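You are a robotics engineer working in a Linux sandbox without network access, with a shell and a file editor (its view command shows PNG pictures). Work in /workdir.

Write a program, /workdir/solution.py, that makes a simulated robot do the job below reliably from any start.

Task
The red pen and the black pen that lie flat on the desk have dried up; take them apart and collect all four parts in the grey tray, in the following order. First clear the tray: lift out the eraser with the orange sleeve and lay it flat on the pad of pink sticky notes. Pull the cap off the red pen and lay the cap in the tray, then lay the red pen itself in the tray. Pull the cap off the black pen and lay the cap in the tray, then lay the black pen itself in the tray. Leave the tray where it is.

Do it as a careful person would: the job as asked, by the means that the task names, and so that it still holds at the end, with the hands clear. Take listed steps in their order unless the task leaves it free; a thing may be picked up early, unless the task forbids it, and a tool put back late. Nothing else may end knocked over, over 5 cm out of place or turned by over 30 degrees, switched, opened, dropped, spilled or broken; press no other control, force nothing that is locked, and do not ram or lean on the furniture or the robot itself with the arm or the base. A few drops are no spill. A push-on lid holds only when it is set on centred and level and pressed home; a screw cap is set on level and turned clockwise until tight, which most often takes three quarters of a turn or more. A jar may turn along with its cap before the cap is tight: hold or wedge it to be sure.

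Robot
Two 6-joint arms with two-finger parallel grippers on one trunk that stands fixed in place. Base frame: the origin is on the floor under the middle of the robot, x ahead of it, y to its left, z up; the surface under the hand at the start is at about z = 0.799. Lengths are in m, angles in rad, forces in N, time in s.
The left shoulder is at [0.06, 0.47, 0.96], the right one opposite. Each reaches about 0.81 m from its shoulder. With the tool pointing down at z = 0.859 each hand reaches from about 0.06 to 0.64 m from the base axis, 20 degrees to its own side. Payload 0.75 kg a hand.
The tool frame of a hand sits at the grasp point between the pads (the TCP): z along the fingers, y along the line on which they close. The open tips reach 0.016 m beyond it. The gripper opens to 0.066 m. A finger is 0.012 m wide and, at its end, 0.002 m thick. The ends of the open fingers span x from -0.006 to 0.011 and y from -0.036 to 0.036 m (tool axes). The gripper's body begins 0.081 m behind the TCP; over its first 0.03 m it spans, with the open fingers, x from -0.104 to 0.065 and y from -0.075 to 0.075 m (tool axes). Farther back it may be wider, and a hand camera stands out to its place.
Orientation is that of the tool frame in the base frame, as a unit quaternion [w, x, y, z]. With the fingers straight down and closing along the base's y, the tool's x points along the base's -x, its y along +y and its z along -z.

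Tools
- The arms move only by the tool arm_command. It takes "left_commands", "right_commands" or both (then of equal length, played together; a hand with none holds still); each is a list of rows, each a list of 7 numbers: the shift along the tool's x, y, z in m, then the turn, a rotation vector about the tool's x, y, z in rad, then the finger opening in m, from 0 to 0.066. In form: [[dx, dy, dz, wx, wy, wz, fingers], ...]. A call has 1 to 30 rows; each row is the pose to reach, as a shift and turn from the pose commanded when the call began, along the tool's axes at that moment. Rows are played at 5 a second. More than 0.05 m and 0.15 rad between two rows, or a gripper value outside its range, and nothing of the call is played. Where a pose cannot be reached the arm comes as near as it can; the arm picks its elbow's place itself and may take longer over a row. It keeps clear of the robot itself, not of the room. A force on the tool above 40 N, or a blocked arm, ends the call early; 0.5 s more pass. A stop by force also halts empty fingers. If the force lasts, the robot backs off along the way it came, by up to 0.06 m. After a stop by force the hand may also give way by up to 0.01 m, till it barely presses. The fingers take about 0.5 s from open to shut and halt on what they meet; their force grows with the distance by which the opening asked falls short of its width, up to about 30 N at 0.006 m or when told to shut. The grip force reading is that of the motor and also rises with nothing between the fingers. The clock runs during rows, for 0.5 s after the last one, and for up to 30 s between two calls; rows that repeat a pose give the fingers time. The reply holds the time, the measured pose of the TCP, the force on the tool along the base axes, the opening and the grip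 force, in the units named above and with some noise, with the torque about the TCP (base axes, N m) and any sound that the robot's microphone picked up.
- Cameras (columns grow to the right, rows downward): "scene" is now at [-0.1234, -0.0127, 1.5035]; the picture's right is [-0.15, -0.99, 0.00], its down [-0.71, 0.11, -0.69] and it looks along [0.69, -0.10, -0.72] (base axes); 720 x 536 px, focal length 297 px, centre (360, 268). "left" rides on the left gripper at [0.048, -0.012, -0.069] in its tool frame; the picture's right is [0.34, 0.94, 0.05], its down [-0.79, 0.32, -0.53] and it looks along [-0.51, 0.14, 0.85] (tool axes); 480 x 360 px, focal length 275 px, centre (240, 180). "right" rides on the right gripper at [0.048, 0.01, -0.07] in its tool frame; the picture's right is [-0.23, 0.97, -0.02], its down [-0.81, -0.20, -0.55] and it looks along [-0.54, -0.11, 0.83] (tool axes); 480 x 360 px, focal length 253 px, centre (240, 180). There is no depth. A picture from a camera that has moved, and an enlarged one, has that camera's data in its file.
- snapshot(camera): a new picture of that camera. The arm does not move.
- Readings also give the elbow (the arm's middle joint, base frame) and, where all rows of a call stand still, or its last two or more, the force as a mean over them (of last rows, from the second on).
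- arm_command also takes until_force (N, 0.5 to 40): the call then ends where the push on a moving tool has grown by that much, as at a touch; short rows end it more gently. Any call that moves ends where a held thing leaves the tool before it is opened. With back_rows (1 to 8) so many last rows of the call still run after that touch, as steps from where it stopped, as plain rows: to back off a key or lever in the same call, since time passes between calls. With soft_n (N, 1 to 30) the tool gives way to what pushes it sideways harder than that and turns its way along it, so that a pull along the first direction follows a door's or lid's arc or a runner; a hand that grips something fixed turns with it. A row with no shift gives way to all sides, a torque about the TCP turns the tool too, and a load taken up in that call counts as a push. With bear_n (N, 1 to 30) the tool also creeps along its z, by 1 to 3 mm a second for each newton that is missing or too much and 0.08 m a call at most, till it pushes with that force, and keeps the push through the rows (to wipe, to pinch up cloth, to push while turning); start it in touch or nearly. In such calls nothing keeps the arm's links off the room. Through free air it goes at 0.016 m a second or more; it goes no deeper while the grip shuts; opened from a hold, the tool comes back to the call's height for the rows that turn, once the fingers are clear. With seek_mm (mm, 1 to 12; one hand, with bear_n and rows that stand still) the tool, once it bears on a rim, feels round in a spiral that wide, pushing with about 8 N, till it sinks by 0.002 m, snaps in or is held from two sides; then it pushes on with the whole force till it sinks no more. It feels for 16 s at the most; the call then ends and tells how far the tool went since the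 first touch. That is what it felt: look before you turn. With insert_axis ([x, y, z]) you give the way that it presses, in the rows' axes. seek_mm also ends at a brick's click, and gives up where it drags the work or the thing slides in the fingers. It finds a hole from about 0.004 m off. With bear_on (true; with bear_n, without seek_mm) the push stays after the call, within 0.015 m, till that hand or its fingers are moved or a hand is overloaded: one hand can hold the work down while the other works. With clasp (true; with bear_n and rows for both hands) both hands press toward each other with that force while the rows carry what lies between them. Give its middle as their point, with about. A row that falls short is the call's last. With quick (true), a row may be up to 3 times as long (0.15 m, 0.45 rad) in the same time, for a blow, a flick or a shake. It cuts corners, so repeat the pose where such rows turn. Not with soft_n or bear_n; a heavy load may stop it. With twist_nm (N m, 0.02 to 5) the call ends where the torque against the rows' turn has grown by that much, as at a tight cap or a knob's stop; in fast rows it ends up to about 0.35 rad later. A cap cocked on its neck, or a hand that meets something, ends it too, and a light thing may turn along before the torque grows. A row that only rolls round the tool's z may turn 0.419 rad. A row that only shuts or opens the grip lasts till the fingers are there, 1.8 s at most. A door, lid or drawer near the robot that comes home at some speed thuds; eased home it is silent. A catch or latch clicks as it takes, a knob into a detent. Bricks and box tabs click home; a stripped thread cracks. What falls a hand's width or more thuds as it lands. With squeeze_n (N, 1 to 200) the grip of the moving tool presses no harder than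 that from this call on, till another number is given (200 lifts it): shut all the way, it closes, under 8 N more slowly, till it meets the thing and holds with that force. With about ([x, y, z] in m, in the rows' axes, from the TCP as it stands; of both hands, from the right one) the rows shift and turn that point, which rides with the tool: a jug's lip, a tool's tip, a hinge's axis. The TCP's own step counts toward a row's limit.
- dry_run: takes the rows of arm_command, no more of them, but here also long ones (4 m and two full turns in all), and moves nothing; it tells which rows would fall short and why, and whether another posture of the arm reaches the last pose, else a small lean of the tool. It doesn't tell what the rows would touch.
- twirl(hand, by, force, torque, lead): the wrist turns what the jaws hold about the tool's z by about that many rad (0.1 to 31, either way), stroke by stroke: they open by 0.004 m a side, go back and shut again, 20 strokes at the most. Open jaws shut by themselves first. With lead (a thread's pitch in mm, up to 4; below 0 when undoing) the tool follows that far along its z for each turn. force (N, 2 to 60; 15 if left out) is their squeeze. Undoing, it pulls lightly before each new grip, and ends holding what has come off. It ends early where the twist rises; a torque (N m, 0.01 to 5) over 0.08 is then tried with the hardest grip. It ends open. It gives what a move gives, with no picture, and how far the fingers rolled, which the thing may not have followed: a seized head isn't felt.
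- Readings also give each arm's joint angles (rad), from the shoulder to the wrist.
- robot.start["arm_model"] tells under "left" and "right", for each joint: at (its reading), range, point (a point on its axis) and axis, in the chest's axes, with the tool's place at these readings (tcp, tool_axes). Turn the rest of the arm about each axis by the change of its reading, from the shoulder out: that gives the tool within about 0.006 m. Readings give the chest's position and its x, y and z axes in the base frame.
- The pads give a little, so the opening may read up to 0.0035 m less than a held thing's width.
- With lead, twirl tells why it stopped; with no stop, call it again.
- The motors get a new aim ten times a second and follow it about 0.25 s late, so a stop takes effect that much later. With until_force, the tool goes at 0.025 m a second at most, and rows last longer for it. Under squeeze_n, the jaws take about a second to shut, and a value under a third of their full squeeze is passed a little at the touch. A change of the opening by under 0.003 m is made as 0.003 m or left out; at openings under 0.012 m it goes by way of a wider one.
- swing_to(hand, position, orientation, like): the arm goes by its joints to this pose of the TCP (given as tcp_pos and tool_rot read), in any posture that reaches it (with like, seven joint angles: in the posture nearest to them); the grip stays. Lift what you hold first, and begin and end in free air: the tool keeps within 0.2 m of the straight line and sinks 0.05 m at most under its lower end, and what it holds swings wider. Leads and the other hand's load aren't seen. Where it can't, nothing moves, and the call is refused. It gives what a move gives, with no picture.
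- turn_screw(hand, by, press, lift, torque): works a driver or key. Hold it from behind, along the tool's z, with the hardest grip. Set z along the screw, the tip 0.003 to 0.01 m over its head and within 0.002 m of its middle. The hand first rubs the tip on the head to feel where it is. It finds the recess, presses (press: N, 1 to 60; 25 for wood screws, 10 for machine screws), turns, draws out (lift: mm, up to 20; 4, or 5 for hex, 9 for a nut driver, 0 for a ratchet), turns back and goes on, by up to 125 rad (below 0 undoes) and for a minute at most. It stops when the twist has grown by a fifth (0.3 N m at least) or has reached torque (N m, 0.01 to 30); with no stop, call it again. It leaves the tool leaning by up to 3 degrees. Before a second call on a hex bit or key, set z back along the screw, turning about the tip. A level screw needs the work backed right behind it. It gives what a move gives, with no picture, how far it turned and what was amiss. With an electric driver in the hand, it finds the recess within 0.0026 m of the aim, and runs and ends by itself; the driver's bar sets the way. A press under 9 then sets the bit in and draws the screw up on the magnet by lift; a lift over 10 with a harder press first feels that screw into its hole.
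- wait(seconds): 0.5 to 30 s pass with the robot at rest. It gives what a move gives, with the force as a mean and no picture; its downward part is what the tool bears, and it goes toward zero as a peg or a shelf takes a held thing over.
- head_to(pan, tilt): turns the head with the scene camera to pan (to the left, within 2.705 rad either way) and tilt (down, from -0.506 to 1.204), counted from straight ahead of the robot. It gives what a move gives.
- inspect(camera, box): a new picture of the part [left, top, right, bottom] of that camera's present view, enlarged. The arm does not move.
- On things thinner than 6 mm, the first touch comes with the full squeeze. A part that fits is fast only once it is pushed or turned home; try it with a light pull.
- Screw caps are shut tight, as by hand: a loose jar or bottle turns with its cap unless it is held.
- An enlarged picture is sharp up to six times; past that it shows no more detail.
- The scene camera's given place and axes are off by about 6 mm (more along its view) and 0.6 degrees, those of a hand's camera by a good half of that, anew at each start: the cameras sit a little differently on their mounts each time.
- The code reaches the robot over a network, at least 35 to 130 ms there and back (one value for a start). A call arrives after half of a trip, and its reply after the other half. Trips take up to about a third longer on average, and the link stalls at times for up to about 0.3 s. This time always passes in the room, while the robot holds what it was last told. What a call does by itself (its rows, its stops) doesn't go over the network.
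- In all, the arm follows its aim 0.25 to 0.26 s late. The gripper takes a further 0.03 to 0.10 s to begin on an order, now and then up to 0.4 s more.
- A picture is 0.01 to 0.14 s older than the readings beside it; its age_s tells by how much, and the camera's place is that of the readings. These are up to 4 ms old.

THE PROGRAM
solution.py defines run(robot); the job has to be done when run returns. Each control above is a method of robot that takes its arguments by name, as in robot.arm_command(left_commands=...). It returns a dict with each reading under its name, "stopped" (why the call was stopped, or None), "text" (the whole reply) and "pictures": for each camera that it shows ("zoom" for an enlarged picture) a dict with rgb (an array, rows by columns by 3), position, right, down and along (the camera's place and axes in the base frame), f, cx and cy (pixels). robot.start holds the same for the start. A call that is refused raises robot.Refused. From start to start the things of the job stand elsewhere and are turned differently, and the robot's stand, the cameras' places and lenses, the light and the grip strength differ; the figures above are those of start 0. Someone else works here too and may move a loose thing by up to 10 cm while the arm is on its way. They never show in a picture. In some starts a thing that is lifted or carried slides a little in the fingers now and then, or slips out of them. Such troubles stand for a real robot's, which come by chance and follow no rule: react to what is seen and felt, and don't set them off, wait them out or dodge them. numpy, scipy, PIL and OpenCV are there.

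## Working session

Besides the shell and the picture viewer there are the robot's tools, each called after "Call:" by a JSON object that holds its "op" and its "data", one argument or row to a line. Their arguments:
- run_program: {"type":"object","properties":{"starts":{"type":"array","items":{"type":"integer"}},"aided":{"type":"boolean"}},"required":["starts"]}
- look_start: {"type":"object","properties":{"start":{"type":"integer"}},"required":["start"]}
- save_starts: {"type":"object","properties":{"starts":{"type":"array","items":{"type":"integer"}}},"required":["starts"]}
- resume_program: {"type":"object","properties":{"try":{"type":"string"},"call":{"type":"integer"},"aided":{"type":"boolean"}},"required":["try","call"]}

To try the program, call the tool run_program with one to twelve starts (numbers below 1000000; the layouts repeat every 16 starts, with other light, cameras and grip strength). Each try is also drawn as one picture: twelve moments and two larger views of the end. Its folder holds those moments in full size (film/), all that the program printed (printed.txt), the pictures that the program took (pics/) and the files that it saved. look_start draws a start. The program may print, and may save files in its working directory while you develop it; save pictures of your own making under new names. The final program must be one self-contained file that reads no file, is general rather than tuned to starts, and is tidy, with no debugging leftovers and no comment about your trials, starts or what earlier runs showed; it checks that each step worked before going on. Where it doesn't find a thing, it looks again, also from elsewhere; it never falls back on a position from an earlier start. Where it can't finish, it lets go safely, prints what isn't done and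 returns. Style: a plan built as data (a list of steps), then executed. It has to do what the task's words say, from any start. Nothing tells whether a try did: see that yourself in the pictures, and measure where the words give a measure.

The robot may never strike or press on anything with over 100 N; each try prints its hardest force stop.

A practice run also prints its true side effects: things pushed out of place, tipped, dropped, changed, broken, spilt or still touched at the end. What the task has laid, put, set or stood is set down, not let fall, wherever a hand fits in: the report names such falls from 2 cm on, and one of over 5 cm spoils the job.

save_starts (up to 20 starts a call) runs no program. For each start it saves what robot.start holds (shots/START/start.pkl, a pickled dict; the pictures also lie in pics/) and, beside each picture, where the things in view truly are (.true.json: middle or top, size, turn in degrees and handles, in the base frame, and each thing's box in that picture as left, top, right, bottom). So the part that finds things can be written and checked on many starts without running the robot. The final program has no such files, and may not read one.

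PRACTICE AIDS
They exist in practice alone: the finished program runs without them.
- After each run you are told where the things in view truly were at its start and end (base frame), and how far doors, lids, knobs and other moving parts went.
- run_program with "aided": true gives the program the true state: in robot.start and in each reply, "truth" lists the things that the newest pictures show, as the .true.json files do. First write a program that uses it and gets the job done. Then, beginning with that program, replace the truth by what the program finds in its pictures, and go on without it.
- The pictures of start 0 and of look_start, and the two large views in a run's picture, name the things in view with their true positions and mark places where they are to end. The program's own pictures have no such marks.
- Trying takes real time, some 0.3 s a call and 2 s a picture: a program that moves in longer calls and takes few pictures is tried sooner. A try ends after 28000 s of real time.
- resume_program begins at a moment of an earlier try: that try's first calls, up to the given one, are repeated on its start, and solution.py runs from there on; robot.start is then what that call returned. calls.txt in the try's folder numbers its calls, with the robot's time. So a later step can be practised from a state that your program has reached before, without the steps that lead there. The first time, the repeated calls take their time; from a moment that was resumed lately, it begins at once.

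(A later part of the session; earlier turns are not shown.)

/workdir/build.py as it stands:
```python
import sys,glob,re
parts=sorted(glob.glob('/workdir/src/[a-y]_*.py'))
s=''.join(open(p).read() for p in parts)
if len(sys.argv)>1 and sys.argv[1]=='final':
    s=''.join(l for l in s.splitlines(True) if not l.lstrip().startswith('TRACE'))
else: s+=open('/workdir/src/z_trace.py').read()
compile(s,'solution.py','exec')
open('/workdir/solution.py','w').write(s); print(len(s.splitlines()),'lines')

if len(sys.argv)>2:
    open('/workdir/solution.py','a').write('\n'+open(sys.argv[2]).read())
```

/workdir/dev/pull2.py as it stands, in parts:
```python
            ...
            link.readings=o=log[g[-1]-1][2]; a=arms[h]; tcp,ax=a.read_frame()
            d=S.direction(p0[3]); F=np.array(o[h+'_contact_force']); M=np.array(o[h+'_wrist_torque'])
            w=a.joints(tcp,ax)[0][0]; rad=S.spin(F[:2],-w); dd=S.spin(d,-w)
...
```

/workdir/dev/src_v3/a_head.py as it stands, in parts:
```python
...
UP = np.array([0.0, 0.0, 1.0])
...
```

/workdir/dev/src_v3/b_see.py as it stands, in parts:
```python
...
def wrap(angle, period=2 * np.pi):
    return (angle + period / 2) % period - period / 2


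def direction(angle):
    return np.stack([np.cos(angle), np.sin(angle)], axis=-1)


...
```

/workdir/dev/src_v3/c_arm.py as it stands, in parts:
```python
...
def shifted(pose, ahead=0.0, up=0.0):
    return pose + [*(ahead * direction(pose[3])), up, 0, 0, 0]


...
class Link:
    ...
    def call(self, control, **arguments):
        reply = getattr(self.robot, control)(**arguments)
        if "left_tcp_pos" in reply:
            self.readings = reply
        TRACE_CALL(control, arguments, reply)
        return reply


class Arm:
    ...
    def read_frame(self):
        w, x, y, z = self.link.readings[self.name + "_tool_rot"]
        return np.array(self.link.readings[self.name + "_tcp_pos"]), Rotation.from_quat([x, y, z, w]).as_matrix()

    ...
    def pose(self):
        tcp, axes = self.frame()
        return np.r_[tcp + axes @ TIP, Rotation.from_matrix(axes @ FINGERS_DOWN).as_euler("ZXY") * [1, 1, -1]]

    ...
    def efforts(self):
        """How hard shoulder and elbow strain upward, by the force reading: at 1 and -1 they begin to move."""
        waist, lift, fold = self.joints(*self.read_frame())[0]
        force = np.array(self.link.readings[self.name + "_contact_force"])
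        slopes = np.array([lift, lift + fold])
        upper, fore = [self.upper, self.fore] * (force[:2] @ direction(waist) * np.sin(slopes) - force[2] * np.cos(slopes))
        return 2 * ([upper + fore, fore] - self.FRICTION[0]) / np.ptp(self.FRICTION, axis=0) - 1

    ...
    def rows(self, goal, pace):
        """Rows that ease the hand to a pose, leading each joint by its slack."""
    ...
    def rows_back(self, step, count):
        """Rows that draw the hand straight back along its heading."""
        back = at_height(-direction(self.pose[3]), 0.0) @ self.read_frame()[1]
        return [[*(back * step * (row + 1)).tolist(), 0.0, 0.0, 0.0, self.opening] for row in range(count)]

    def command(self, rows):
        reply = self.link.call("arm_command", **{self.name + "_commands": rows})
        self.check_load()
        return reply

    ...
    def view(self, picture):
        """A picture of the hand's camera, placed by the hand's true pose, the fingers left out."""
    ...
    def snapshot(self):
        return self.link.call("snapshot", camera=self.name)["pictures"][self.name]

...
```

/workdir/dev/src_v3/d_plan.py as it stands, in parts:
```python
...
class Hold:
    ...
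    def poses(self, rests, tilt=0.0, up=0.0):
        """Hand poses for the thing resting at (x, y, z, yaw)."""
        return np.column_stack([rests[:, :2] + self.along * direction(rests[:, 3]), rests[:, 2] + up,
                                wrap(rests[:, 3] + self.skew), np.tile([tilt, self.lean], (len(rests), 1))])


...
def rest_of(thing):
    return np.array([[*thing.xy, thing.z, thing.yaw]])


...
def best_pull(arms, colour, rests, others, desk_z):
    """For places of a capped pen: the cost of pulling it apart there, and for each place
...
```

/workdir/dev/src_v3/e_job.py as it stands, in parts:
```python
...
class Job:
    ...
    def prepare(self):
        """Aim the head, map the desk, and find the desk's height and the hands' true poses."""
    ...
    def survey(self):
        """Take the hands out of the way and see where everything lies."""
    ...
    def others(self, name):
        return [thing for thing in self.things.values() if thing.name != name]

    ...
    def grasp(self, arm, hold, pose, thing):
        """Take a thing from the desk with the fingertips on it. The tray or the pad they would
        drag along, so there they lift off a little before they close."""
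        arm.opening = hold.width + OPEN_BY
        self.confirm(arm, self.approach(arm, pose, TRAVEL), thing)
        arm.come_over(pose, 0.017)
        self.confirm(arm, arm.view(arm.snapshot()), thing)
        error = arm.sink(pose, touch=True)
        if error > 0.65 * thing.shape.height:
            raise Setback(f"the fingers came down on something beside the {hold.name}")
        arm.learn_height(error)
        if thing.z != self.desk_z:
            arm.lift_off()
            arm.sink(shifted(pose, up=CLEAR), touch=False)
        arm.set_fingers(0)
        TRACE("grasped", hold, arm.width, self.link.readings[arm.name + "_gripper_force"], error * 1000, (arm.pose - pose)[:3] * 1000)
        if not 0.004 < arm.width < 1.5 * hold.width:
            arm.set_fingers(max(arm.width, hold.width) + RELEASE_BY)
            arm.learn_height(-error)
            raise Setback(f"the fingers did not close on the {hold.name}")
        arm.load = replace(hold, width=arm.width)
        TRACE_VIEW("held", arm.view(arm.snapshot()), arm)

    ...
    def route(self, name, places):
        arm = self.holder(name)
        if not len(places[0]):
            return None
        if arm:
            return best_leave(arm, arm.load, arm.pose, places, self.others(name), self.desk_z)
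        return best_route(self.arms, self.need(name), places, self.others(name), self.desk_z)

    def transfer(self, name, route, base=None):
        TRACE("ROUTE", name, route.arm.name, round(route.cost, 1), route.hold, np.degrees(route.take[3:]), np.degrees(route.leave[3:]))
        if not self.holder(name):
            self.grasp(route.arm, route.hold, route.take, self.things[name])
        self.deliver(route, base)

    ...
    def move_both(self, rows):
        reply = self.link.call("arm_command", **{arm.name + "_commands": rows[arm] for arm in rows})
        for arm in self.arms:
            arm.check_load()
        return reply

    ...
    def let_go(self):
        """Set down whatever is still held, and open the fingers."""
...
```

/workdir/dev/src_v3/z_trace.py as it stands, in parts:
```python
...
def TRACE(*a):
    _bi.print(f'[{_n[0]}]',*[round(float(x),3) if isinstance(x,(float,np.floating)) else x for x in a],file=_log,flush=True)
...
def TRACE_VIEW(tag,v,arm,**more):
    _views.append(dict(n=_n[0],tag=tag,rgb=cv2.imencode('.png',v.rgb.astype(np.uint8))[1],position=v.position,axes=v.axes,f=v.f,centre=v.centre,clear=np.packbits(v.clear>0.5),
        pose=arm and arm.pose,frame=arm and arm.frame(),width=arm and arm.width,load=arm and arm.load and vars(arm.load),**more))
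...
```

```bash
cd /workdir && cat > dev/x3.py <<'EOF'
TRIALS=[('plain',14,200),('plain',200,14),('plain',14,200),('plain',200,14),('cant',14,200),('press',14,200),('cant',14,14),('press',14,14),('plain',14,14),('steep',14,200),('high',14,200)]
def tension(job,o):
    A=[];b=[]; d=direction(job.arms[0].pose[3])
    for a,s in zip(job.arms,(1,-1)):
        r=a.pose[:3]-a.shoulder
        A.append([s*np.cross(r,np.r_[d,0])[2],s*np.cross(r,np.r_[-d[1],d[0],0])[2]])
        b.append((np.cross(a.read_frame()[0]-a.shoulder,o[a.name+'_contact_force'])+o[a.name+'_wrist_torque'])[2])
    return np.array(b)/np.array(A)[:,0]
def trial(job,mode,barrel,cap):
    L,R=job.arms
    if mode=='press':
        job.move_both({a:a.rows(shifted(a.pose,up=-0.014),0.05) for a in job.arms})
    else:
      for _ in range(3):
        if min(arm.pose[2] for arm in job.arms) < job.desk_z + 0.006:
            job.move_both({arm: arm.rows(shifted(arm.pose, up=job.desk_z + 0.01 - arm.pose[2]), 0.05) for arm in job.arms})
    if mode=='cant':
        job.link.call('arm_command',**{a.name+'_commands':[[0,0,0,*(a.read_frame()[1].T@UP*s*0.05*i),0] for i in (1,2,3)] for a,s in zip(job.arms,(1,-1))})
    s=np.linalg.norm(L.pose[:2]-R.pose[:2]); l0=np.array([L.pose[5],R.pose[5]]); hist=[]
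    for a in (barrel,cap): TRACE_VIEW('before',a.view(a.snapshot()),a)
    for _ in range(30):
        o=job.link.call('arm_command',**{cap.name+'_commands':cap.rows_back(0.0015,2)})
        ap=np.linalg.norm(L.pose[:2]-R.pose[:2])-s; pop='pop' in o['text']
        hist.append([tension(job,o).mean(),np.degrees(np.array([L.pose[5],R.pose[5]])-l0).mean()*10,ap*1000])
        if pop or ap>0.006 or o['stopped']: break
    TRACE('X',mode,pop,len(hist),'max',np.max(hist,axis=0),'last',np.array(hist)[-3:].ravel(),'grips',[o[a.name+'_gripper_force'] for a in (barrel,cap)],barrel.width,cap.width)
    for a in (barrel,cap): TRACE_VIEW('after',a.view(a.snapshot()),a)
    if not pop:
        job.link.call('arm_command',**{cap.name+'_commands':cap.rows_back(-0.003,max(len(hist)-3,1))})
    return pop
def _run(robot):
    job=Job(robot); job.prepare(); colour='black'
    for mode,sb,sc in TRIALS:
        job.survey(); pen=job.things.get(colour+' pen')
        if np.linalg.norm(pen.xy-[0.4,-0.02])>0.05 or abs(wrap(pen.yaw+np.pi/2))>0.25:
            job.transfer(pen.name,job.route(pen.name,(np.array([[0.4,-0.01,job.desk_z,-np.pi/2]]),np.zeros(1))))
            job.survey(); pen=job.things.get(colour+' pen')
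        (cost,),(roles,)=best_pull(job.arms,colour,rest_of(pen),job.others(pen.name),job.desk_z)
        if mode=='steep': roles[0]=(roles[0][0],replace(roles[0][1],lean=np.radians(46)))
        if mode=='high': roles[0]=(roles[0][0],replace(roles[0][1],along=-0.056))
        job.doubted=[pen]; ok=False
        try:
            for (arm,hold),sq in zip(roles,(sb,sc)):
                job.link.call('arm_command',squeeze_n=sq,**{arm.name+'_commands':[[0]*6+[arm.opening]]})
                job.grasp(arm,hold,hold.poses(rest_of(pen))[0],pen)
            TRACE('X ----',sb,sc)
            ok=trial(job,mode,roles[0][0],roles[1][0])
        except Setback as e: TRACE('X',e)
        job.let_go()
        if ok: break
EOF
python3 build.py exp dev/x3.py
```

```text
1433 lines
```

Call:
{"op": "run_program", "data": {
  "starts": [18],
  "aided": true
}}

```text
start 18: the program ran to its end; ended at 509 s after 474 calls; force stops 0; side effects: the hand isn't clear of pen black; picture: runs/024_start18/film.png
truly, at the start (base frame, m): eraser middle [0.608, -0.045, 0.818], turned -19.0 degrees; pink sticky notes middle [0.434, 0.116, 0.813], turned -80.0 degrees; red pen middle [0.484, -0.108, 0.814], turned -12.0 degrees; grey stamp tray middle [0.608, -0.045, 0.819], turned -19.0 degrees; grey stamp tray top [0.608, -0.045, 0.812], turned -19.0 degrees; black pen middle [0.413, -0.099, 0.814], turned -9.0 degrees; black pen cap middle [0.405, -0.15, 0.815], turned -9.0 degrees; red pen cap middle [0.473, -0.159, 0.815], turned -12.0 degrees; stamped sheet middle [0.611, -0.363, 0.809], its own corners [[0.518, -0.254, 0.811], [0.505, -0.466, 0.809], [0.709, -0.476, 0.812], [0.717, -0.261, 0.809]], 100% lying open; blank white sheet middle [0.606, 0.31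, 0.809], its own corners [[0.529, 0.413, 0.811], [0.536, 0.203, 0.812], [0.684, 0.208, 0.809], [0.676, 0.418, 0.809]], 100% lying open
truly, at the end (base frame, m): eraser middle [0.608, -0.045, 0.818], turned -19.0 degrees; pink sticky notes middle [0.434, 0.116, 0.813], turned -80.0 degrees; red pen middle [0.484, -0.108, 0.814], turned -12.0 degrees; grey stamp tray middle [0.608, -0.045, 0.819], turned -19.0 degrees; black pen middle [0.425, -0.048, 0.813], turned 4.0 degrees; black pen cap middle [0.429, -0.118, 0.814], turned 2.0 degrees; red pen cap middle [0.473, -0.159, 0.815], turned -12.0 degrees; stamped sheet middle [0.611, -0.363, 0.809], its own corners [[0.518, -0.254, 0.811], [0.505, -0.466, 0.809], [0.709, -0.476, 0.812], [0.717, -0.261, 0.809]], 100% lying open; blank white sheet middle [0.606, 0.31, 0.809], its own corners [[0.529, 0.413, 0.811], [0.536, 0.203, 0.812], [0.684, 0.208, 0.809], [0.676, 0.418, 0.809]], 100% lying open; red ink pad lid middle [0.769, 0.25, 0.82], turned to -0.0 degrees (shut 0.0, open 178.0); red ink pad middle [0.77, 0.25, 0.813], turned -40.0 degrees
truly, parts that move: violet ink pad lid turns from 0 (shut) to 178 (open) degrees: -0 at the start, -0 to -0 on the way, -0 at the end; red ink pad lid turns from 0 (shut) to 178 (open) degrees: -0 at the start, -0 to -0 on the way, -0 at the end
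```

```bash
cd /workdir && d=$(ls -d runs/*start18 | tail -1); echo $d; grep "\] X " $d/trace.txt | cut -c1-190 | paste - - | sed 's/\[[0-9]*\] X//g'
```

```text
runs/024_start18
 ---- 14 200	 plain False 17 max [18.  21.3  9.2] last [18.  21.   0.2 17.7 21.3  2.2 13.3 20.9  9.2] grips [21.4, 24.0] 0.007 0.012
 ---- 200 14	 plain False 14 max [11.7 15.1  8.5] last [11.7 14.9  1.8 11.5 14.9  5.8 11.1 15.1  8.5] grips [24.0, 13.0] 0.007 0.012
 ---- 14 200	 plain False 17 max [19.4 20.6 13.7] last [17.5 20.4  0.5 19.4 20.4  2.1 12.7 20.6 13.7] grips [12.8, 24.0] 0.007 0.012
 ---- 200 14	 plain False 13 max [11.3 14.4  7.7] last [11.1 13.6  1.3 11.3 14.4  3.1 10.9 13.6  7.7] grips [24.3, 12.7] 0.007 0.012
 ---- 14 200	 cant False 11 max [7.8 9.7 6.9] last [7.8 9.7 0.4 6.2 9.7 2.8 6.5 9.4 6.9] grips [12.4, 24.4] 0.008 0.012
 ---- 14 200	 press True 17 max [18.7 16.2 17.4] last [17.5 14.9  0.5 18.7 16.2  1.  12.1 12.  17.4] grips [20.9, 23.8] 0.007 0.012
```

```bash
cd /workdir && wc -l src/*.py && cat src/a_head.py && cat build.py
```

```text
   43 src/a_head.py
  433 src/b_see.py
  249 src/c_arm.py
  175 src/d_plan.py
  511 src/e_job.py
   22 src/z_trace.py
 1433 total
"""Clear the tray, take the red and the black pen apart and collect the four parts in it.

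Things are measured in enlarged pictures of the scene camera, whose frame is the working
frame. A hand finds its true pose in that frame by matching the desk's grain in its own
camera. The tray lies near the end of the arms' reach, so the hands work leaning outward,
and a thing that one hand cannot take all the way is passed on by way of the desk.
"""
import itertools
from copy import copy
from dataclasses import dataclass, replace
from functools import cached_property

import cv2
import numpy as np
from scipy.ndimage import map_coordinates
from scipy.optimize import least_squares
from scipy.spatial.transform import Rotation

PLAN = [
    ("lay", "eraser", "pad"),
    ("uncap", "red"),
    ("lay", "red cap", "tray"),
    ("lay", "red barrel", "tray"),
    ("uncap", "black"),
    ("lay", "black cap", "tray"),
    ("lay", "black barrel", "tray"),
]

ATTEMPTS = 8                            # for each step of the plan
UP = np.array([0.0, 0.0, 1.0])
TIP = np.array([0.007, 0.0, 0.016])     # lowest point of the leaning fingers, tool frame
ROUGH_DESK = np.array([0.52, 0.0, 0.8])  # where the scene camera first looks for the work
WIDE_OPEN = 0.066
TRAY_FLOOR = 0.004
TRAY_WALL = 0.003
CARRY = 0.042                           # fingertips over the desk, with a load
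TRAVEL = 0.068                          # fingertips over the desk, empty


class Setback(Exception):
    """An attempt did not work out; the step starts again with a new look."""


import sys,glob,re
parts=sorted(glob.glob('/workdir/src/[a-y]_*.py'))
s=''.join(open(p).read() for p in parts)
if len(sys.argv)>1 and sys.argv[1]=='final':
    s=''.join(l for l in s.splitlines(True) if not l.lstrip().startswith('TRACE'))
else: s+=open('/workdir/src/z_trace.py').read()
compile(s,'solution.py','exec')
open('/workdir/solution.py','w').write(s); print(len(s.splitlines()),'lines')

if len(sys.argv)>2:
    open('/workdir/solution.py','a').write('\n'+open(sys.argv[2]).read())
```

```bash
cd /workdir && cat src/e_job.py
```

```text
# ---------------------------------------------------------------- the job

def in_work_area(xy):
    return (xy[:, 0] > 0.22) & (xy[:, 0] < 0.8) & (np.abs(xy[:, 1]) < 0.48)


def around(centre, radius):
    return lambda xy: np.linalg.norm(xy - centre, axis=1) < radius


class Job:
    SEEN = 0.37     # least edge contrast of a thing that counts as seen
    SURE = 0.58     # and of one that needs no look elsewhere

    def __init__(self, robot):
        self.link = Link(robot)
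        self.last_at = {}           # where to look first for each thing
        self.arms = [Arm(self.link, name, self.last_at) for name in ("left", "right")]
        self.desk_z = ROUGH_DESK[2]
        self.scene = self.desk_map = self.overview = self.slant = self.failed_pull = None
        self.close_views = []
        self.doubted = []           # things that a hand's camera missed in their places
        self.laid = set()
        self.things = {}            # what the latest survey found
        self.first = None           # the first survey's overview and things
        self.capped = {"red": True, "black": True}      # None while in doubt

    # ---- looking

    def enlarge(self, xy, angle):
        """An enlarged scene picture, this angle wide, around a place on the desk."""
        height, width = self.scene.rgb.shape[:2]
        size = np.array([1, height / width]) * np.clip(angle * self.scene.f, width / 6, width)
        corner = np.clip(self.scene.project(at_height(xy, self.desk_z)) - size / 2, 0, [width, height] - size)
        box = [int(v) for v in (*corner, *(corner + size))]
        view = View(self.link.call("inspect", camera="scene", box=box)["pictures"]["zoom"])
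        TRACE_VIEW("zoom", view, None)
        return view

    def prepare(self):
        """Aim the head, map the desk, and find the desk's height and the hands' true poses."""
        start = self.link.robot.start["pictures"]
        first = [(View(start[arm.name]), *arm.read_frame()) for arm in self.arms]
        sight = ROUGH_DESK - start["scene"]["position"]
        self.link.call("head_to", pan=0.0, tilt=float(np.arctan2(-sight[2], sight[0])))
        for arm, picture in zip(self.arms, first):
            self.park(arm)
            arm.mount = mount_error([picture, (View(arm.snapshot()), *arm.read_frame())], arm.width)
        self.scene = View(self.link.call("snapshot", camera="scene")["pictures"]["scene"])
        wide = self.enlarge(ROUGH_DESK[:2], 1.1)
        self.desk_map = DeskMap(wide, self.desk_z)
        for arm in self.arms:
            for x, y in ((0.38, 0.25), (0.42, 0.12), (0.34, 0.18), (0.48, 0.2)):
                arm.go(np.array([x, arm.side * y, self.desk_z + 0.16, -arm.side * 0.7, 0, 0]), 0.02)
                if arm.locate(self.desk_map, 12):
                    break
            else:
                raise Setback(f"the {arm.name} hand's camera did not recognise the desk")
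            self.park(arm)
        error = np.mean([arm.offset[2] for arm in self.arms])
        self.desk_z -= error
        for arm in self.arms:
            arm.offset = arm.offset - error * sight / sight[2]
        self.desk_map = DeskMap(wide, self.desk_z)
        TRACE("desk", self.desk_z * 1000, [(a.mount * 1000, a.offset * 1000) for a in self.arms])

    def support(self, name, xy):
        """Height of what a thing at this place lies on."""
        if SHAPES[kind_of(name)].grips:
            for base in (self.things.get("tray"), self.things.get("pad")):
                if base and base.distance(xy) < 0:
                    return base.floor
        return self.desk_z

    def close_view(self, xy):
        for centre, view in self.close_views:
            if np.linalg.norm(centre - xy) < 0.055:
                return view
        self.close_views.append((xy, self.enlarge(xy, 0.38)))
        return self.close_views[-1][1]

    def spot(self, view, name, allowed, z):
        """The best match in a view, fitted at the height of what it turns out to lie on."""
        thing = find(view, name, z, allowed, self.others(name))
        if thing and self.support(name, thing.xy) != z:
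            thing = find(view, name, self.support(name, thing.xy), around(thing.xy, 0.04), self.others(name))
        TRACE("   spot", name, thing and (thing.xy * 1000, round(np.degrees(thing.yaw)), round(thing.scale, 2), round(thing.score, 2)))
        return thing

    def spot_near(self, name, xy):
        """The best match near a place. One that lies off the middle may be only part of the thing."""
        for _ in range(2):
            thing = self.spot(self.close_view(xy), name, around(xy, 0.05), self.support(name, xy))
            if not thing or np.linalg.norm(thing.xy - xy) < 0.015:
                break
            xy = thing.xy
        return thing

    def area(self, name, radius, tried):
        """Where a thing may be, apart from places tried. A pen or a part of it stays this near its
        last place, and is not where something else has had its colour from the start."""
        def allowed(xy):
            tests = [in_work_area(xy)] + [~around(centre, 0.04)(xy) for centre in tried]
            if clutter is not None:
                tests.append(around(self.last_at[name], radius)(xy))
                tests.append(view.sample(clutter, at_height(xy[:, None], self.desk_z + 0.005))[:, 0] < 0.4)
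            return np.all(tests, axis=0)

        clutter = None
        if self.first and name in self.last_at and kind_of(name) in PEN_KINDS:
            view, things = self.first
            clutter = cv2.dilate(blur(view.colour_map(name, things), 1.5), np.ones((7, 7)))
        return allowed

    def look_for(self, name, view, radius=0.16):
        """Look closely where a thing last was and, until it clearly shows, where a wider view suggests."""
        found = [name in self.last_at and self.spot_near(name, self.last_at[name])]
        tried = []
        while len(tried) < 3 and not (found[-1] and found[-1].score > (self.SEEN if name in self.laid else self.SURE)):
            rough = self.spot(view, name, self.area(name, radius, tried), self.desk_z)
            if not rough or rough.score < self.SEEN / 2:
                break
            tried.append(rough.xy)
            found.append(self.spot_near(name, rough.xy))
        return max(filter(None, found), key=lambda thing: thing.score, default=None)

    def note(self, thing):
        if thing and thing.score > self.SEEN:
            self.things[thing.name] = thing
            self.last_at[thing.name] = thing.xy

    def survey(self):
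        """Take the hands out of the way and see where everything lies."""
        for arm in self.arms:
            self.withdraw(arm)
        self.overview = self.enlarge(ROUGH_DESK[:2], 0.95)
        self.things, self.close_views = {}, []
        for name in ("tray", "pad", "eraser"):
            if not self.holder(name):
                self.note(self.look_for(name, self.overview))
        for colour in self.capped:
            if self.capped[colour] is None:
                self.capped[colour] = self.looks_capped(colour)
            for part in ["pen"] if self.capped[colour] else ["barrel", "cap"]:
                if not self.holder(f"{colour} {part}"):
                    self.note(self.look_for(f"{colour} {part}", self.overview))
        self.first = self.first or (self.overview, list(self.things.values()))

    def looks_capped(self, colour):
        pen, cap, barrel = (self.look_for(f"{colour} {part}", self.overview) for part in ("pen", "cap", "barrel"))
        if not (pen and cap and barrel and pen.score > self.SEEN):
            return False
        return bool(max(pen.distance(cap.xy), pen.distance(barrel.xy)) < 0.002)

    def search(self, name):
        """Find a thing that the survey missed: from a free hand over its last place, in closer
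        scene pictures all over the desk, then from the hands over the middle of the desk."""
        def from_hands(target):
            for arm in sorted(self.arms, key=lambda arm: np.linalg.norm(target - arm.shoulder[:2])):
                if name not in self.things and not arm.load:
                    view = self.look_down(arm, target)
                    self.note(view and self.spot(view, name, around(target, 0.15), self.support(name, target)))

        if name in self.last_at:
            from_hands(self.last_at[name])
        for centre in combinations((0.38, 0.64), (0, -0.28, 0.28)):
            if name not in self.things:
                self.note(self.look_for(name, self.enlarge(centre, 0.55), np.inf))
        from_hands(ROUGH_DESK[:2])
        return self.things.get(name)

    def look_down(self, arm, xy):
        """A view of a place from a hand's camera, or None if the desk is not recognised in it."""
        towards = xy - arm.shoulder[:2]
        heading = np.arctan2(towards[1], towards[0])
        stand = arm.shoulder[:2] + direction(heading) * np.clip(np.linalg.norm(towards) - 0.08, 0.3, 0.55)
        arm.opening = WIDE_OPEN
        arm.go(np.r_[stand, self.desk_z + 0.13, heading, 0, 0], 0.02, 0.03)
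        view = arm.locate(self.desk_map)
        self.park(arm)
        return view

    def need(self, name):
        if name not in self.things and not self.search(name):
            raise Setback(f"the {name} is nowhere to be seen")
        return self.things[name]

    def others(self, name):
        return [thing for thing in self.things.values() if thing.name != name]

    def holder(self, name):
        return next((arm for arm in self.arms if arm.load and arm.load.name == name), None)

    def take_bearings(self, arm):
        """Correct the pose of a hand that is close over its work; from farther back if need be."""
        view = arm.locate(self.desk_map)
        if not view:
            arm.go(shifted(arm.pose, -0.04, 0.015), 0.01)
            view = arm.locate(self.desk_map, 8)
        if not view:
            raise Setback(f"the {arm.name} hand's camera did not recognise the desk")
        return view

    def confirm(self, arm, view, thing):
        """See that a thing is still in its place, and correct the hand's pose sideways by it.
        Where the scene camera has overruled a doubt, it is not raised again."""
        shift = displacement(view, thing, self.others(thing.name), arm.pose[3])
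        overruled = any(old.name == thing.name and np.linalg.norm(old.xy - thing.xy) < 0.004 for old in self.doubted)
        if not overruled and (shift is None or np.linalg.norm(shift) > 0.007):
            self.doubted.append(thing)
            raise Setback(f"the {thing.name} does not show where it was")
        if shift is not None:
            arm.offset = arm.offset - at_height(shift, 0.0)

    # ---- moving

    def park(self, arm):
        goal = np.array([0.28, arm.side * 0.47, self.desk_z + 0.19, -arm.side * 0.7, 0, 0])
        if np.linalg.norm(arm.pose[:3] - goal[:3]) > 0.04:
            arm.rise(self.desk_z + TRAVEL)
            arm.go(goal, 0.03, 0.03)

    def withdraw(self, arm):
        """Clear the view: an empty hand parks, a loaded one waits low over the desk."""
        if not arm.load:
            self.park(arm)
            return
        arm.rise(self.desk_z + CARRY)
        spots = combinations([0.41], arm.side * np.linspace(0.45, 0.25, 5))
        spot = max(spots, key=lambda xy: min(self.desk_map.bare_share(xy, 0.06), 0.85))
        arm.go(np.r_[spot, self.desk_z + CARRY, -arm.side * np.pi / 2, 0, arm.load.lean], 0.02)

    def approach(self, arm, pose, height):
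        """Bring a hand to this height over the desk near a pose, far enough behind it for the
        camera to have bare desk close before it. Gives its view from there."""
        arm.rise(self.desk_z + height)
        stands = [shifted(pose, -back, self.desk_z + height - pose[2]) for back in (0.02, 0.04, 0.06, 0.08)]
        arm.go(max(stands, key=lambda stand: min(self.desk_map.bare_share(stand[:2], 0.05), 0.55)), 0.01, 0.025)
        return self.take_bearings(arm)

    def grasp(self, arm, hold, pose, thing):
        """Take a thing from the desk with the fingertips on it. The tray or the pad they would
        drag along, so there they lift off a little before they close."""
        arm.opening = hold.width + OPEN_BY
        self.confirm(arm, self.approach(arm, pose, TRAVEL), thing)
        arm.come_over(pose, 0.017)
        self.confirm(arm, arm.view(arm.snapshot()), thing)
        error = arm.sink(pose, touch=True)
        if error > 0.65 * thing.shape.height:
            raise Setback(f"the fingers came down on something beside the {hold.name}")
        arm.learn_height(error)
        if thing.z != self.desk_z:
            arm.lift_off()
            arm.sink(shifted(pose, up=CLEAR), touch=False)
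        arm.set_fingers(0)
        TRACE("grasped", hold, arm.width, self.link.readings[arm.name + "_gripper_force"], error * 1000, (arm.pose - pose)[:3] * 1000)
        if not 0.004 < arm.width < 1.5 * hold.width:
            arm.set_fingers(max(arm.width, hold.width) + RELEASE_BY)
            arm.learn_height(-error)
            raise Setback(f"the fingers did not close on the {hold.name}")
        arm.load = replace(hold, width=arm.width)
        TRACE_VIEW("held", arm.view(arm.snapshot()), arm)

    def release(self, arm):
        arm.load = None
        arm.set_fingers(arm.width + RELEASE_BY)
        arm.rise(self.desk_z + CARRY)

    def deliver(self, route, base):
        """Carry what a hand holds, low over the desk, and set it down."""
        arm, name = route.arm, route.hold.name
        view = self.approach(arm, route.leave, CARRY)
        if base:
            self.confirm(arm, view, base)
        arm.come_over(route.leave, 0.025)
        left = arm.sink(route.leave, touch=False)
        TRACE("set down", name, left * 1000, route.rest[:3] * 1000, np.degrees(wrap(route.rest[3])))
        if left > 0.015:
            raise Setback(f"something is in the way under the {name}")
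        TRACE_VIEW("down", arm.view(arm.snapshot()), arm)
        self.release(arm)

    def route(self, name, places):
        arm = self.holder(name)
        if not len(places[0]):
            return None
        if arm:
            return best_leave(arm, arm.load, arm.pose, places, self.others(name), self.desk_z)
        return best_route(self.arms, self.need(name), places, self.others(name), self.desk_z)

    def transfer(self, name, route, base=None):
        TRACE("ROUTE", name, route.arm.name, round(route.cost, 1), route.hold, np.degrees(route.take[3:]), np.degrees(route.leave[3:]))
        if not self.holder(name):
            self.grasp(route.arm, route.hold, route.take, self.things[name])
        self.deliver(route, base)

    def desk_places(self, name):
        """Free places on the bare desk between the arms, with their costs."""
        rests = combinations(np.arange(0.35, 0.54, 0.02), np.arange(-0.14, 0.15, 0.02), [self.desk_z],
                             np.arange(24) * np.pi / 12)
        along = np.linspace(-0.6, 0.6, 7)[:, None] * SHAPES[kind_of(name)].length
        points = rests[:, None, :2] + along * direction(rests[:, None, 3])
        bare = self.overview.sample(self.overview.wood, at_height(points, self.desk_z)) > 0.5
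        if name in self.things:
            bare |= self.things[name].distance(points) < 0.02
        return rests, rest_cost(name, rests, self.others(name), 0.04) * 3 + 20 * (1 - bare.mean(axis=1))

    def relay(self, name, places):
        """A route to a place on the desk from where the thing can be taken on to the places."""
        rests, costs = self.desk_places(name)
        costs = costs + 20 * np.linalg.norm(rests[:, :2] - [0.46, 0], axis=1)
        best, least = None, np.inf
        for yaw in np.arange(6) * np.pi / 6:
            alike = np.abs(wrap(rests[:, 3] - yaw, np.pi)) < 0.01
            first = self.route(name, usable(rests[alike], costs[alike], 60))
            if first:
                there = Thing(name, first.rest[:2], first.rest[3], first.rest[2])
                second = best_route(self.arms, there, places, self.others(name), self.desk_z)
                if second and first.cost + second.cost < least:
                    best, least = first, first.cost + second.cost
        return best and replace(best, cost=least)

    # ---- the steps: each has a check whether it is done and a go at it

    def places(self, name, base):
        if base.kind == "pad":
            return pad_places(base)
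        if self.slant is None:
            self.slant = -min(self.arms, key=lambda arm: np.linalg.norm(base.xy - arm.shoulder[:2])).side
        return tray_places(name, base, self.slant, self.others(name))

    def overhang(self, thing, base):
        """How far a thing sticks out over the tray or pad. Of a barrel, which fits its ink either
        way round, only what shows its colour counts."""
        points = thing.axis(27)
        if thing.kind == "barrel":
            view = self.close_view(thing.xy)
            colour = view.sample(blur(view.colours[colour_of(thing.name)], 3), at_height(points[None], thing.z + 0.004))
            points = np.vstack([thing.xy, points[colour[0] > 0.2]])
        return base.distance(points).max()

    def is_laid(self, name, base_name):
        """A thing that was let go of in the tray and shows nowhere is hidden by the others there."""
        if self.holder(name):
            return False
        if name in self.laid and not {name, base_name} <= self.things.keys():
            return True
        base, thing = self.need(base_name), self.search(name)
        if thing:
            TRACE("overhang", name, self.overhang(thing, base) * 1000, base.local(thing.xy) * 1000)
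            done = self.overhang(thing, base) < (0.006 if base.kind == "pad" else 0.0)
        else:
            TRACE("HIDDEN", name)
            done = base.kind == "tray" and name in self.last_at and base.distance(self.last_at[name]) < 0
        (self.laid.add if done else self.laid.discard)(name)
        return done

    def lay(self, name, base_name):
        base = self.things[base_name]
        places = self.places(name, base)
        route = self.route(name, places)
        if route is None or route.cost > 10:
            detour = self.relay(name, places)
            TRACE("relay?", route and route.cost, detour and detour.cost)
            if detour and (route is None or detour.cost < route.cost):
                route, base = detour, None
        if route is None:
            raise Setback(f"no hand can bring the {name} to the {base_name}")
        self.transfer(name, route, base)

    def is_uncapped(self, colour):
        return self.capped[colour] is False

    def bad_luck(self, rests):
        """Cost of pulling again where the last pull failed."""
        return np.zeros(len(rests)) if self.failed_pull is None else 5.0 * around(self.failed_pull, 0.05)(rests[:, :2])

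    def uncap(self, colour):
        """Pull a pen apart where it lies or, if the hands would be awkward there, first move it."""
        pen = self.need(f"{colour} pen")
        others = self.others(pen.name)
        (cost,), (roles,) = best_pull(self.arms, colour, rest_of(pen), others, self.desk_z)
        cost += self.bad_luck(rest_of(pen))[0]
        TRACE("pull cost", cost)
        if cost > 3:
            rests, costs = self.desk_places(pen.name)
            costs = costs + 5 * np.linalg.norm(rests[:, :2] - [0.42, 0], axis=1) + self.bad_luck(rests)
            costs += 2 * best_pull(self.arms, colour, rests, others, self.desk_z)[0]
            route = self.route(pen.name, usable(rests, costs, 100))
            if route and route.cost < 2 * cost:
                self.transfer(pen.name, route)
                self.failed_pull = None
                return
        if not np.isfinite(cost):
            raise Setback(f"the hands cannot both reach the {pen.name}")
        try:
            for arm, hold in roles:
                self.grasp(arm, hold, hold.poses(rest_of(pen))[0], pen)
            self.capped[colour], self.failed_pull = None, pen.xy
            self.pull()
        except Setback:
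            self.let_go()
            raise
        self.capped[colour], self.failed_pull = False, None
        (barrel_arm, _), (cap_arm, _) = roles
        cap_arm.load = replace(cap_arm.load, along=0.0)
        self.put_down(barrel_arm)
        self.release(barrel_arm)

    def pull(self):
        """Both hands hold the pen. They lift it, and the arm that is less stretched draws its part
        away, without corrections on the way: these would work the pen loose in the fingers."""
        for _ in range(3):
            if min(arm.pose[2] for arm in self.arms) < self.desk_z + 0.006:
                self.move_both({arm: arm.rows(shifted(arm.pose, up=self.desk_z + 0.01 - arm.pose[2]), 0.05)
                                for arm in self.arms})
        puller, keeper = sorted(self.arms, key=lambda arm: -arm.joints(*arm.read_frame())[1])
        start = np.linalg.norm(puller.pose[:2] - keeper.pose[:2])

        def drawn():
            return np.linalg.norm(puller.pose[:2] - keeper.pose[:2]) - start

        for _ in range(20):
            reply = self.move_both({puller: puller.rows_back(0.002, 3)})
            TRACE("pull", drawn() * 1000, keeper.pose[:3] * 1000, puller.pose[2] * 1000, reply[keeper.name + "_contact_force"], reply[puller.name + "_contact_force"])
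            if reply["stopped"] or drawn() > 0.008 or "pop" in reply["text"]:
                break
        if "pop" not in reply["text"]:
            self.ease(puller)
            raise Setback("the cap did not come off")
        if drawn() < PULL_STROKE - 0.012:
            puller.go(shifted(puller.pose, drawn() - PULL_STROKE + 0.008), 0.008, 0.005)

    def ease(self, puller):
        """Take the tension out of a pull."""
        for _ in range(12):
            force = self.link.readings[puller.name + "_contact_force"]
            if force[:2] @ direction(puller.pose[3]) < 2:
                return
            self.move_both({puller: puller.rows_back(-0.002, 3)})

    def move_both(self, rows):
        reply = self.link.call("arm_command", **{arm.name + "_commands": rows[arm] for arm in rows})
        for arm in self.arms:
            arm.check_load()
        return reply

    def put_down(self, arm):
        """Lower what a hand holds straight onto what is under it."""
        pose = arm.pose
        pose[2] = self.support(arm.load.name, pose[:2]) + 0.001
        arm.sink(pose, touch=False)

    def let_go(self):
        """Set down whatever is still held, and open the fingers."""
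        for arm in self.arms:
            try:
                if arm.load:
                    self.put_down(arm)
            except Setback as setback:
                print(setback)
        for arm in self.arms:
            arm.load = None
            if arm.opening == 0:
                arm.set_fingers(arm.width + OPEN_BY)

    def carry_out(self, plan):
        """Look, have a go at the first step that is not done, and look again, until all are done
        or one has had its attempts. Gives the steps that are left."""
        checks = {"lay": self.is_laid, "uncap": self.is_uncapped}
        actions = {"lay": self.lay, "uncap": self.uncap}
        attempts = dict.fromkeys(plan, 0)
        pending = list(plan)
        while attempts[pending[0]] <= ATTEMPTS:
            try:
                self.survey()
                pending = list(plan)
                while pending and checks[pending[0][0]](*pending[0][1:]):
                    pending.pop(0)
                if not pending or attempts[pending[0]] == ATTEMPTS:
                    break
                TRACE("STEP", pending[0], attempts[pending[0]], "t", self.link.readings["t"])
                actions[pending[0][0]](*pending[0][1:])
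                self.doubted.clear()
            except (Setback, self.link.robot.Refused) as trouble:
                print(f"Trying to {describe(*pending[0])}: {trouble}")
            attempts[pending[0]] += 1
        return pending


def describe(action, name, base=None):
    if action == "uncap":
        return f"pull the cap off the {name} pen"
    return f"lay the {name} {'in' if base == 'tray' else 'on'} the {base}"


def run(robot):
    job = Job(robot)
    pending = PLAN
    try:
        job.prepare()
        pending = job.carry_out(PLAN)
        job.let_go()
        for arm in job.arms:
            job.park(arm)
    except (Setback, robot.Refused) as trouble:
        print(trouble)
    for step in pending:
        print("Not done:", describe(*step))
    if not pending:
        print("Done: the eraser lies on the pad and the four parts lie in the tray.")
```

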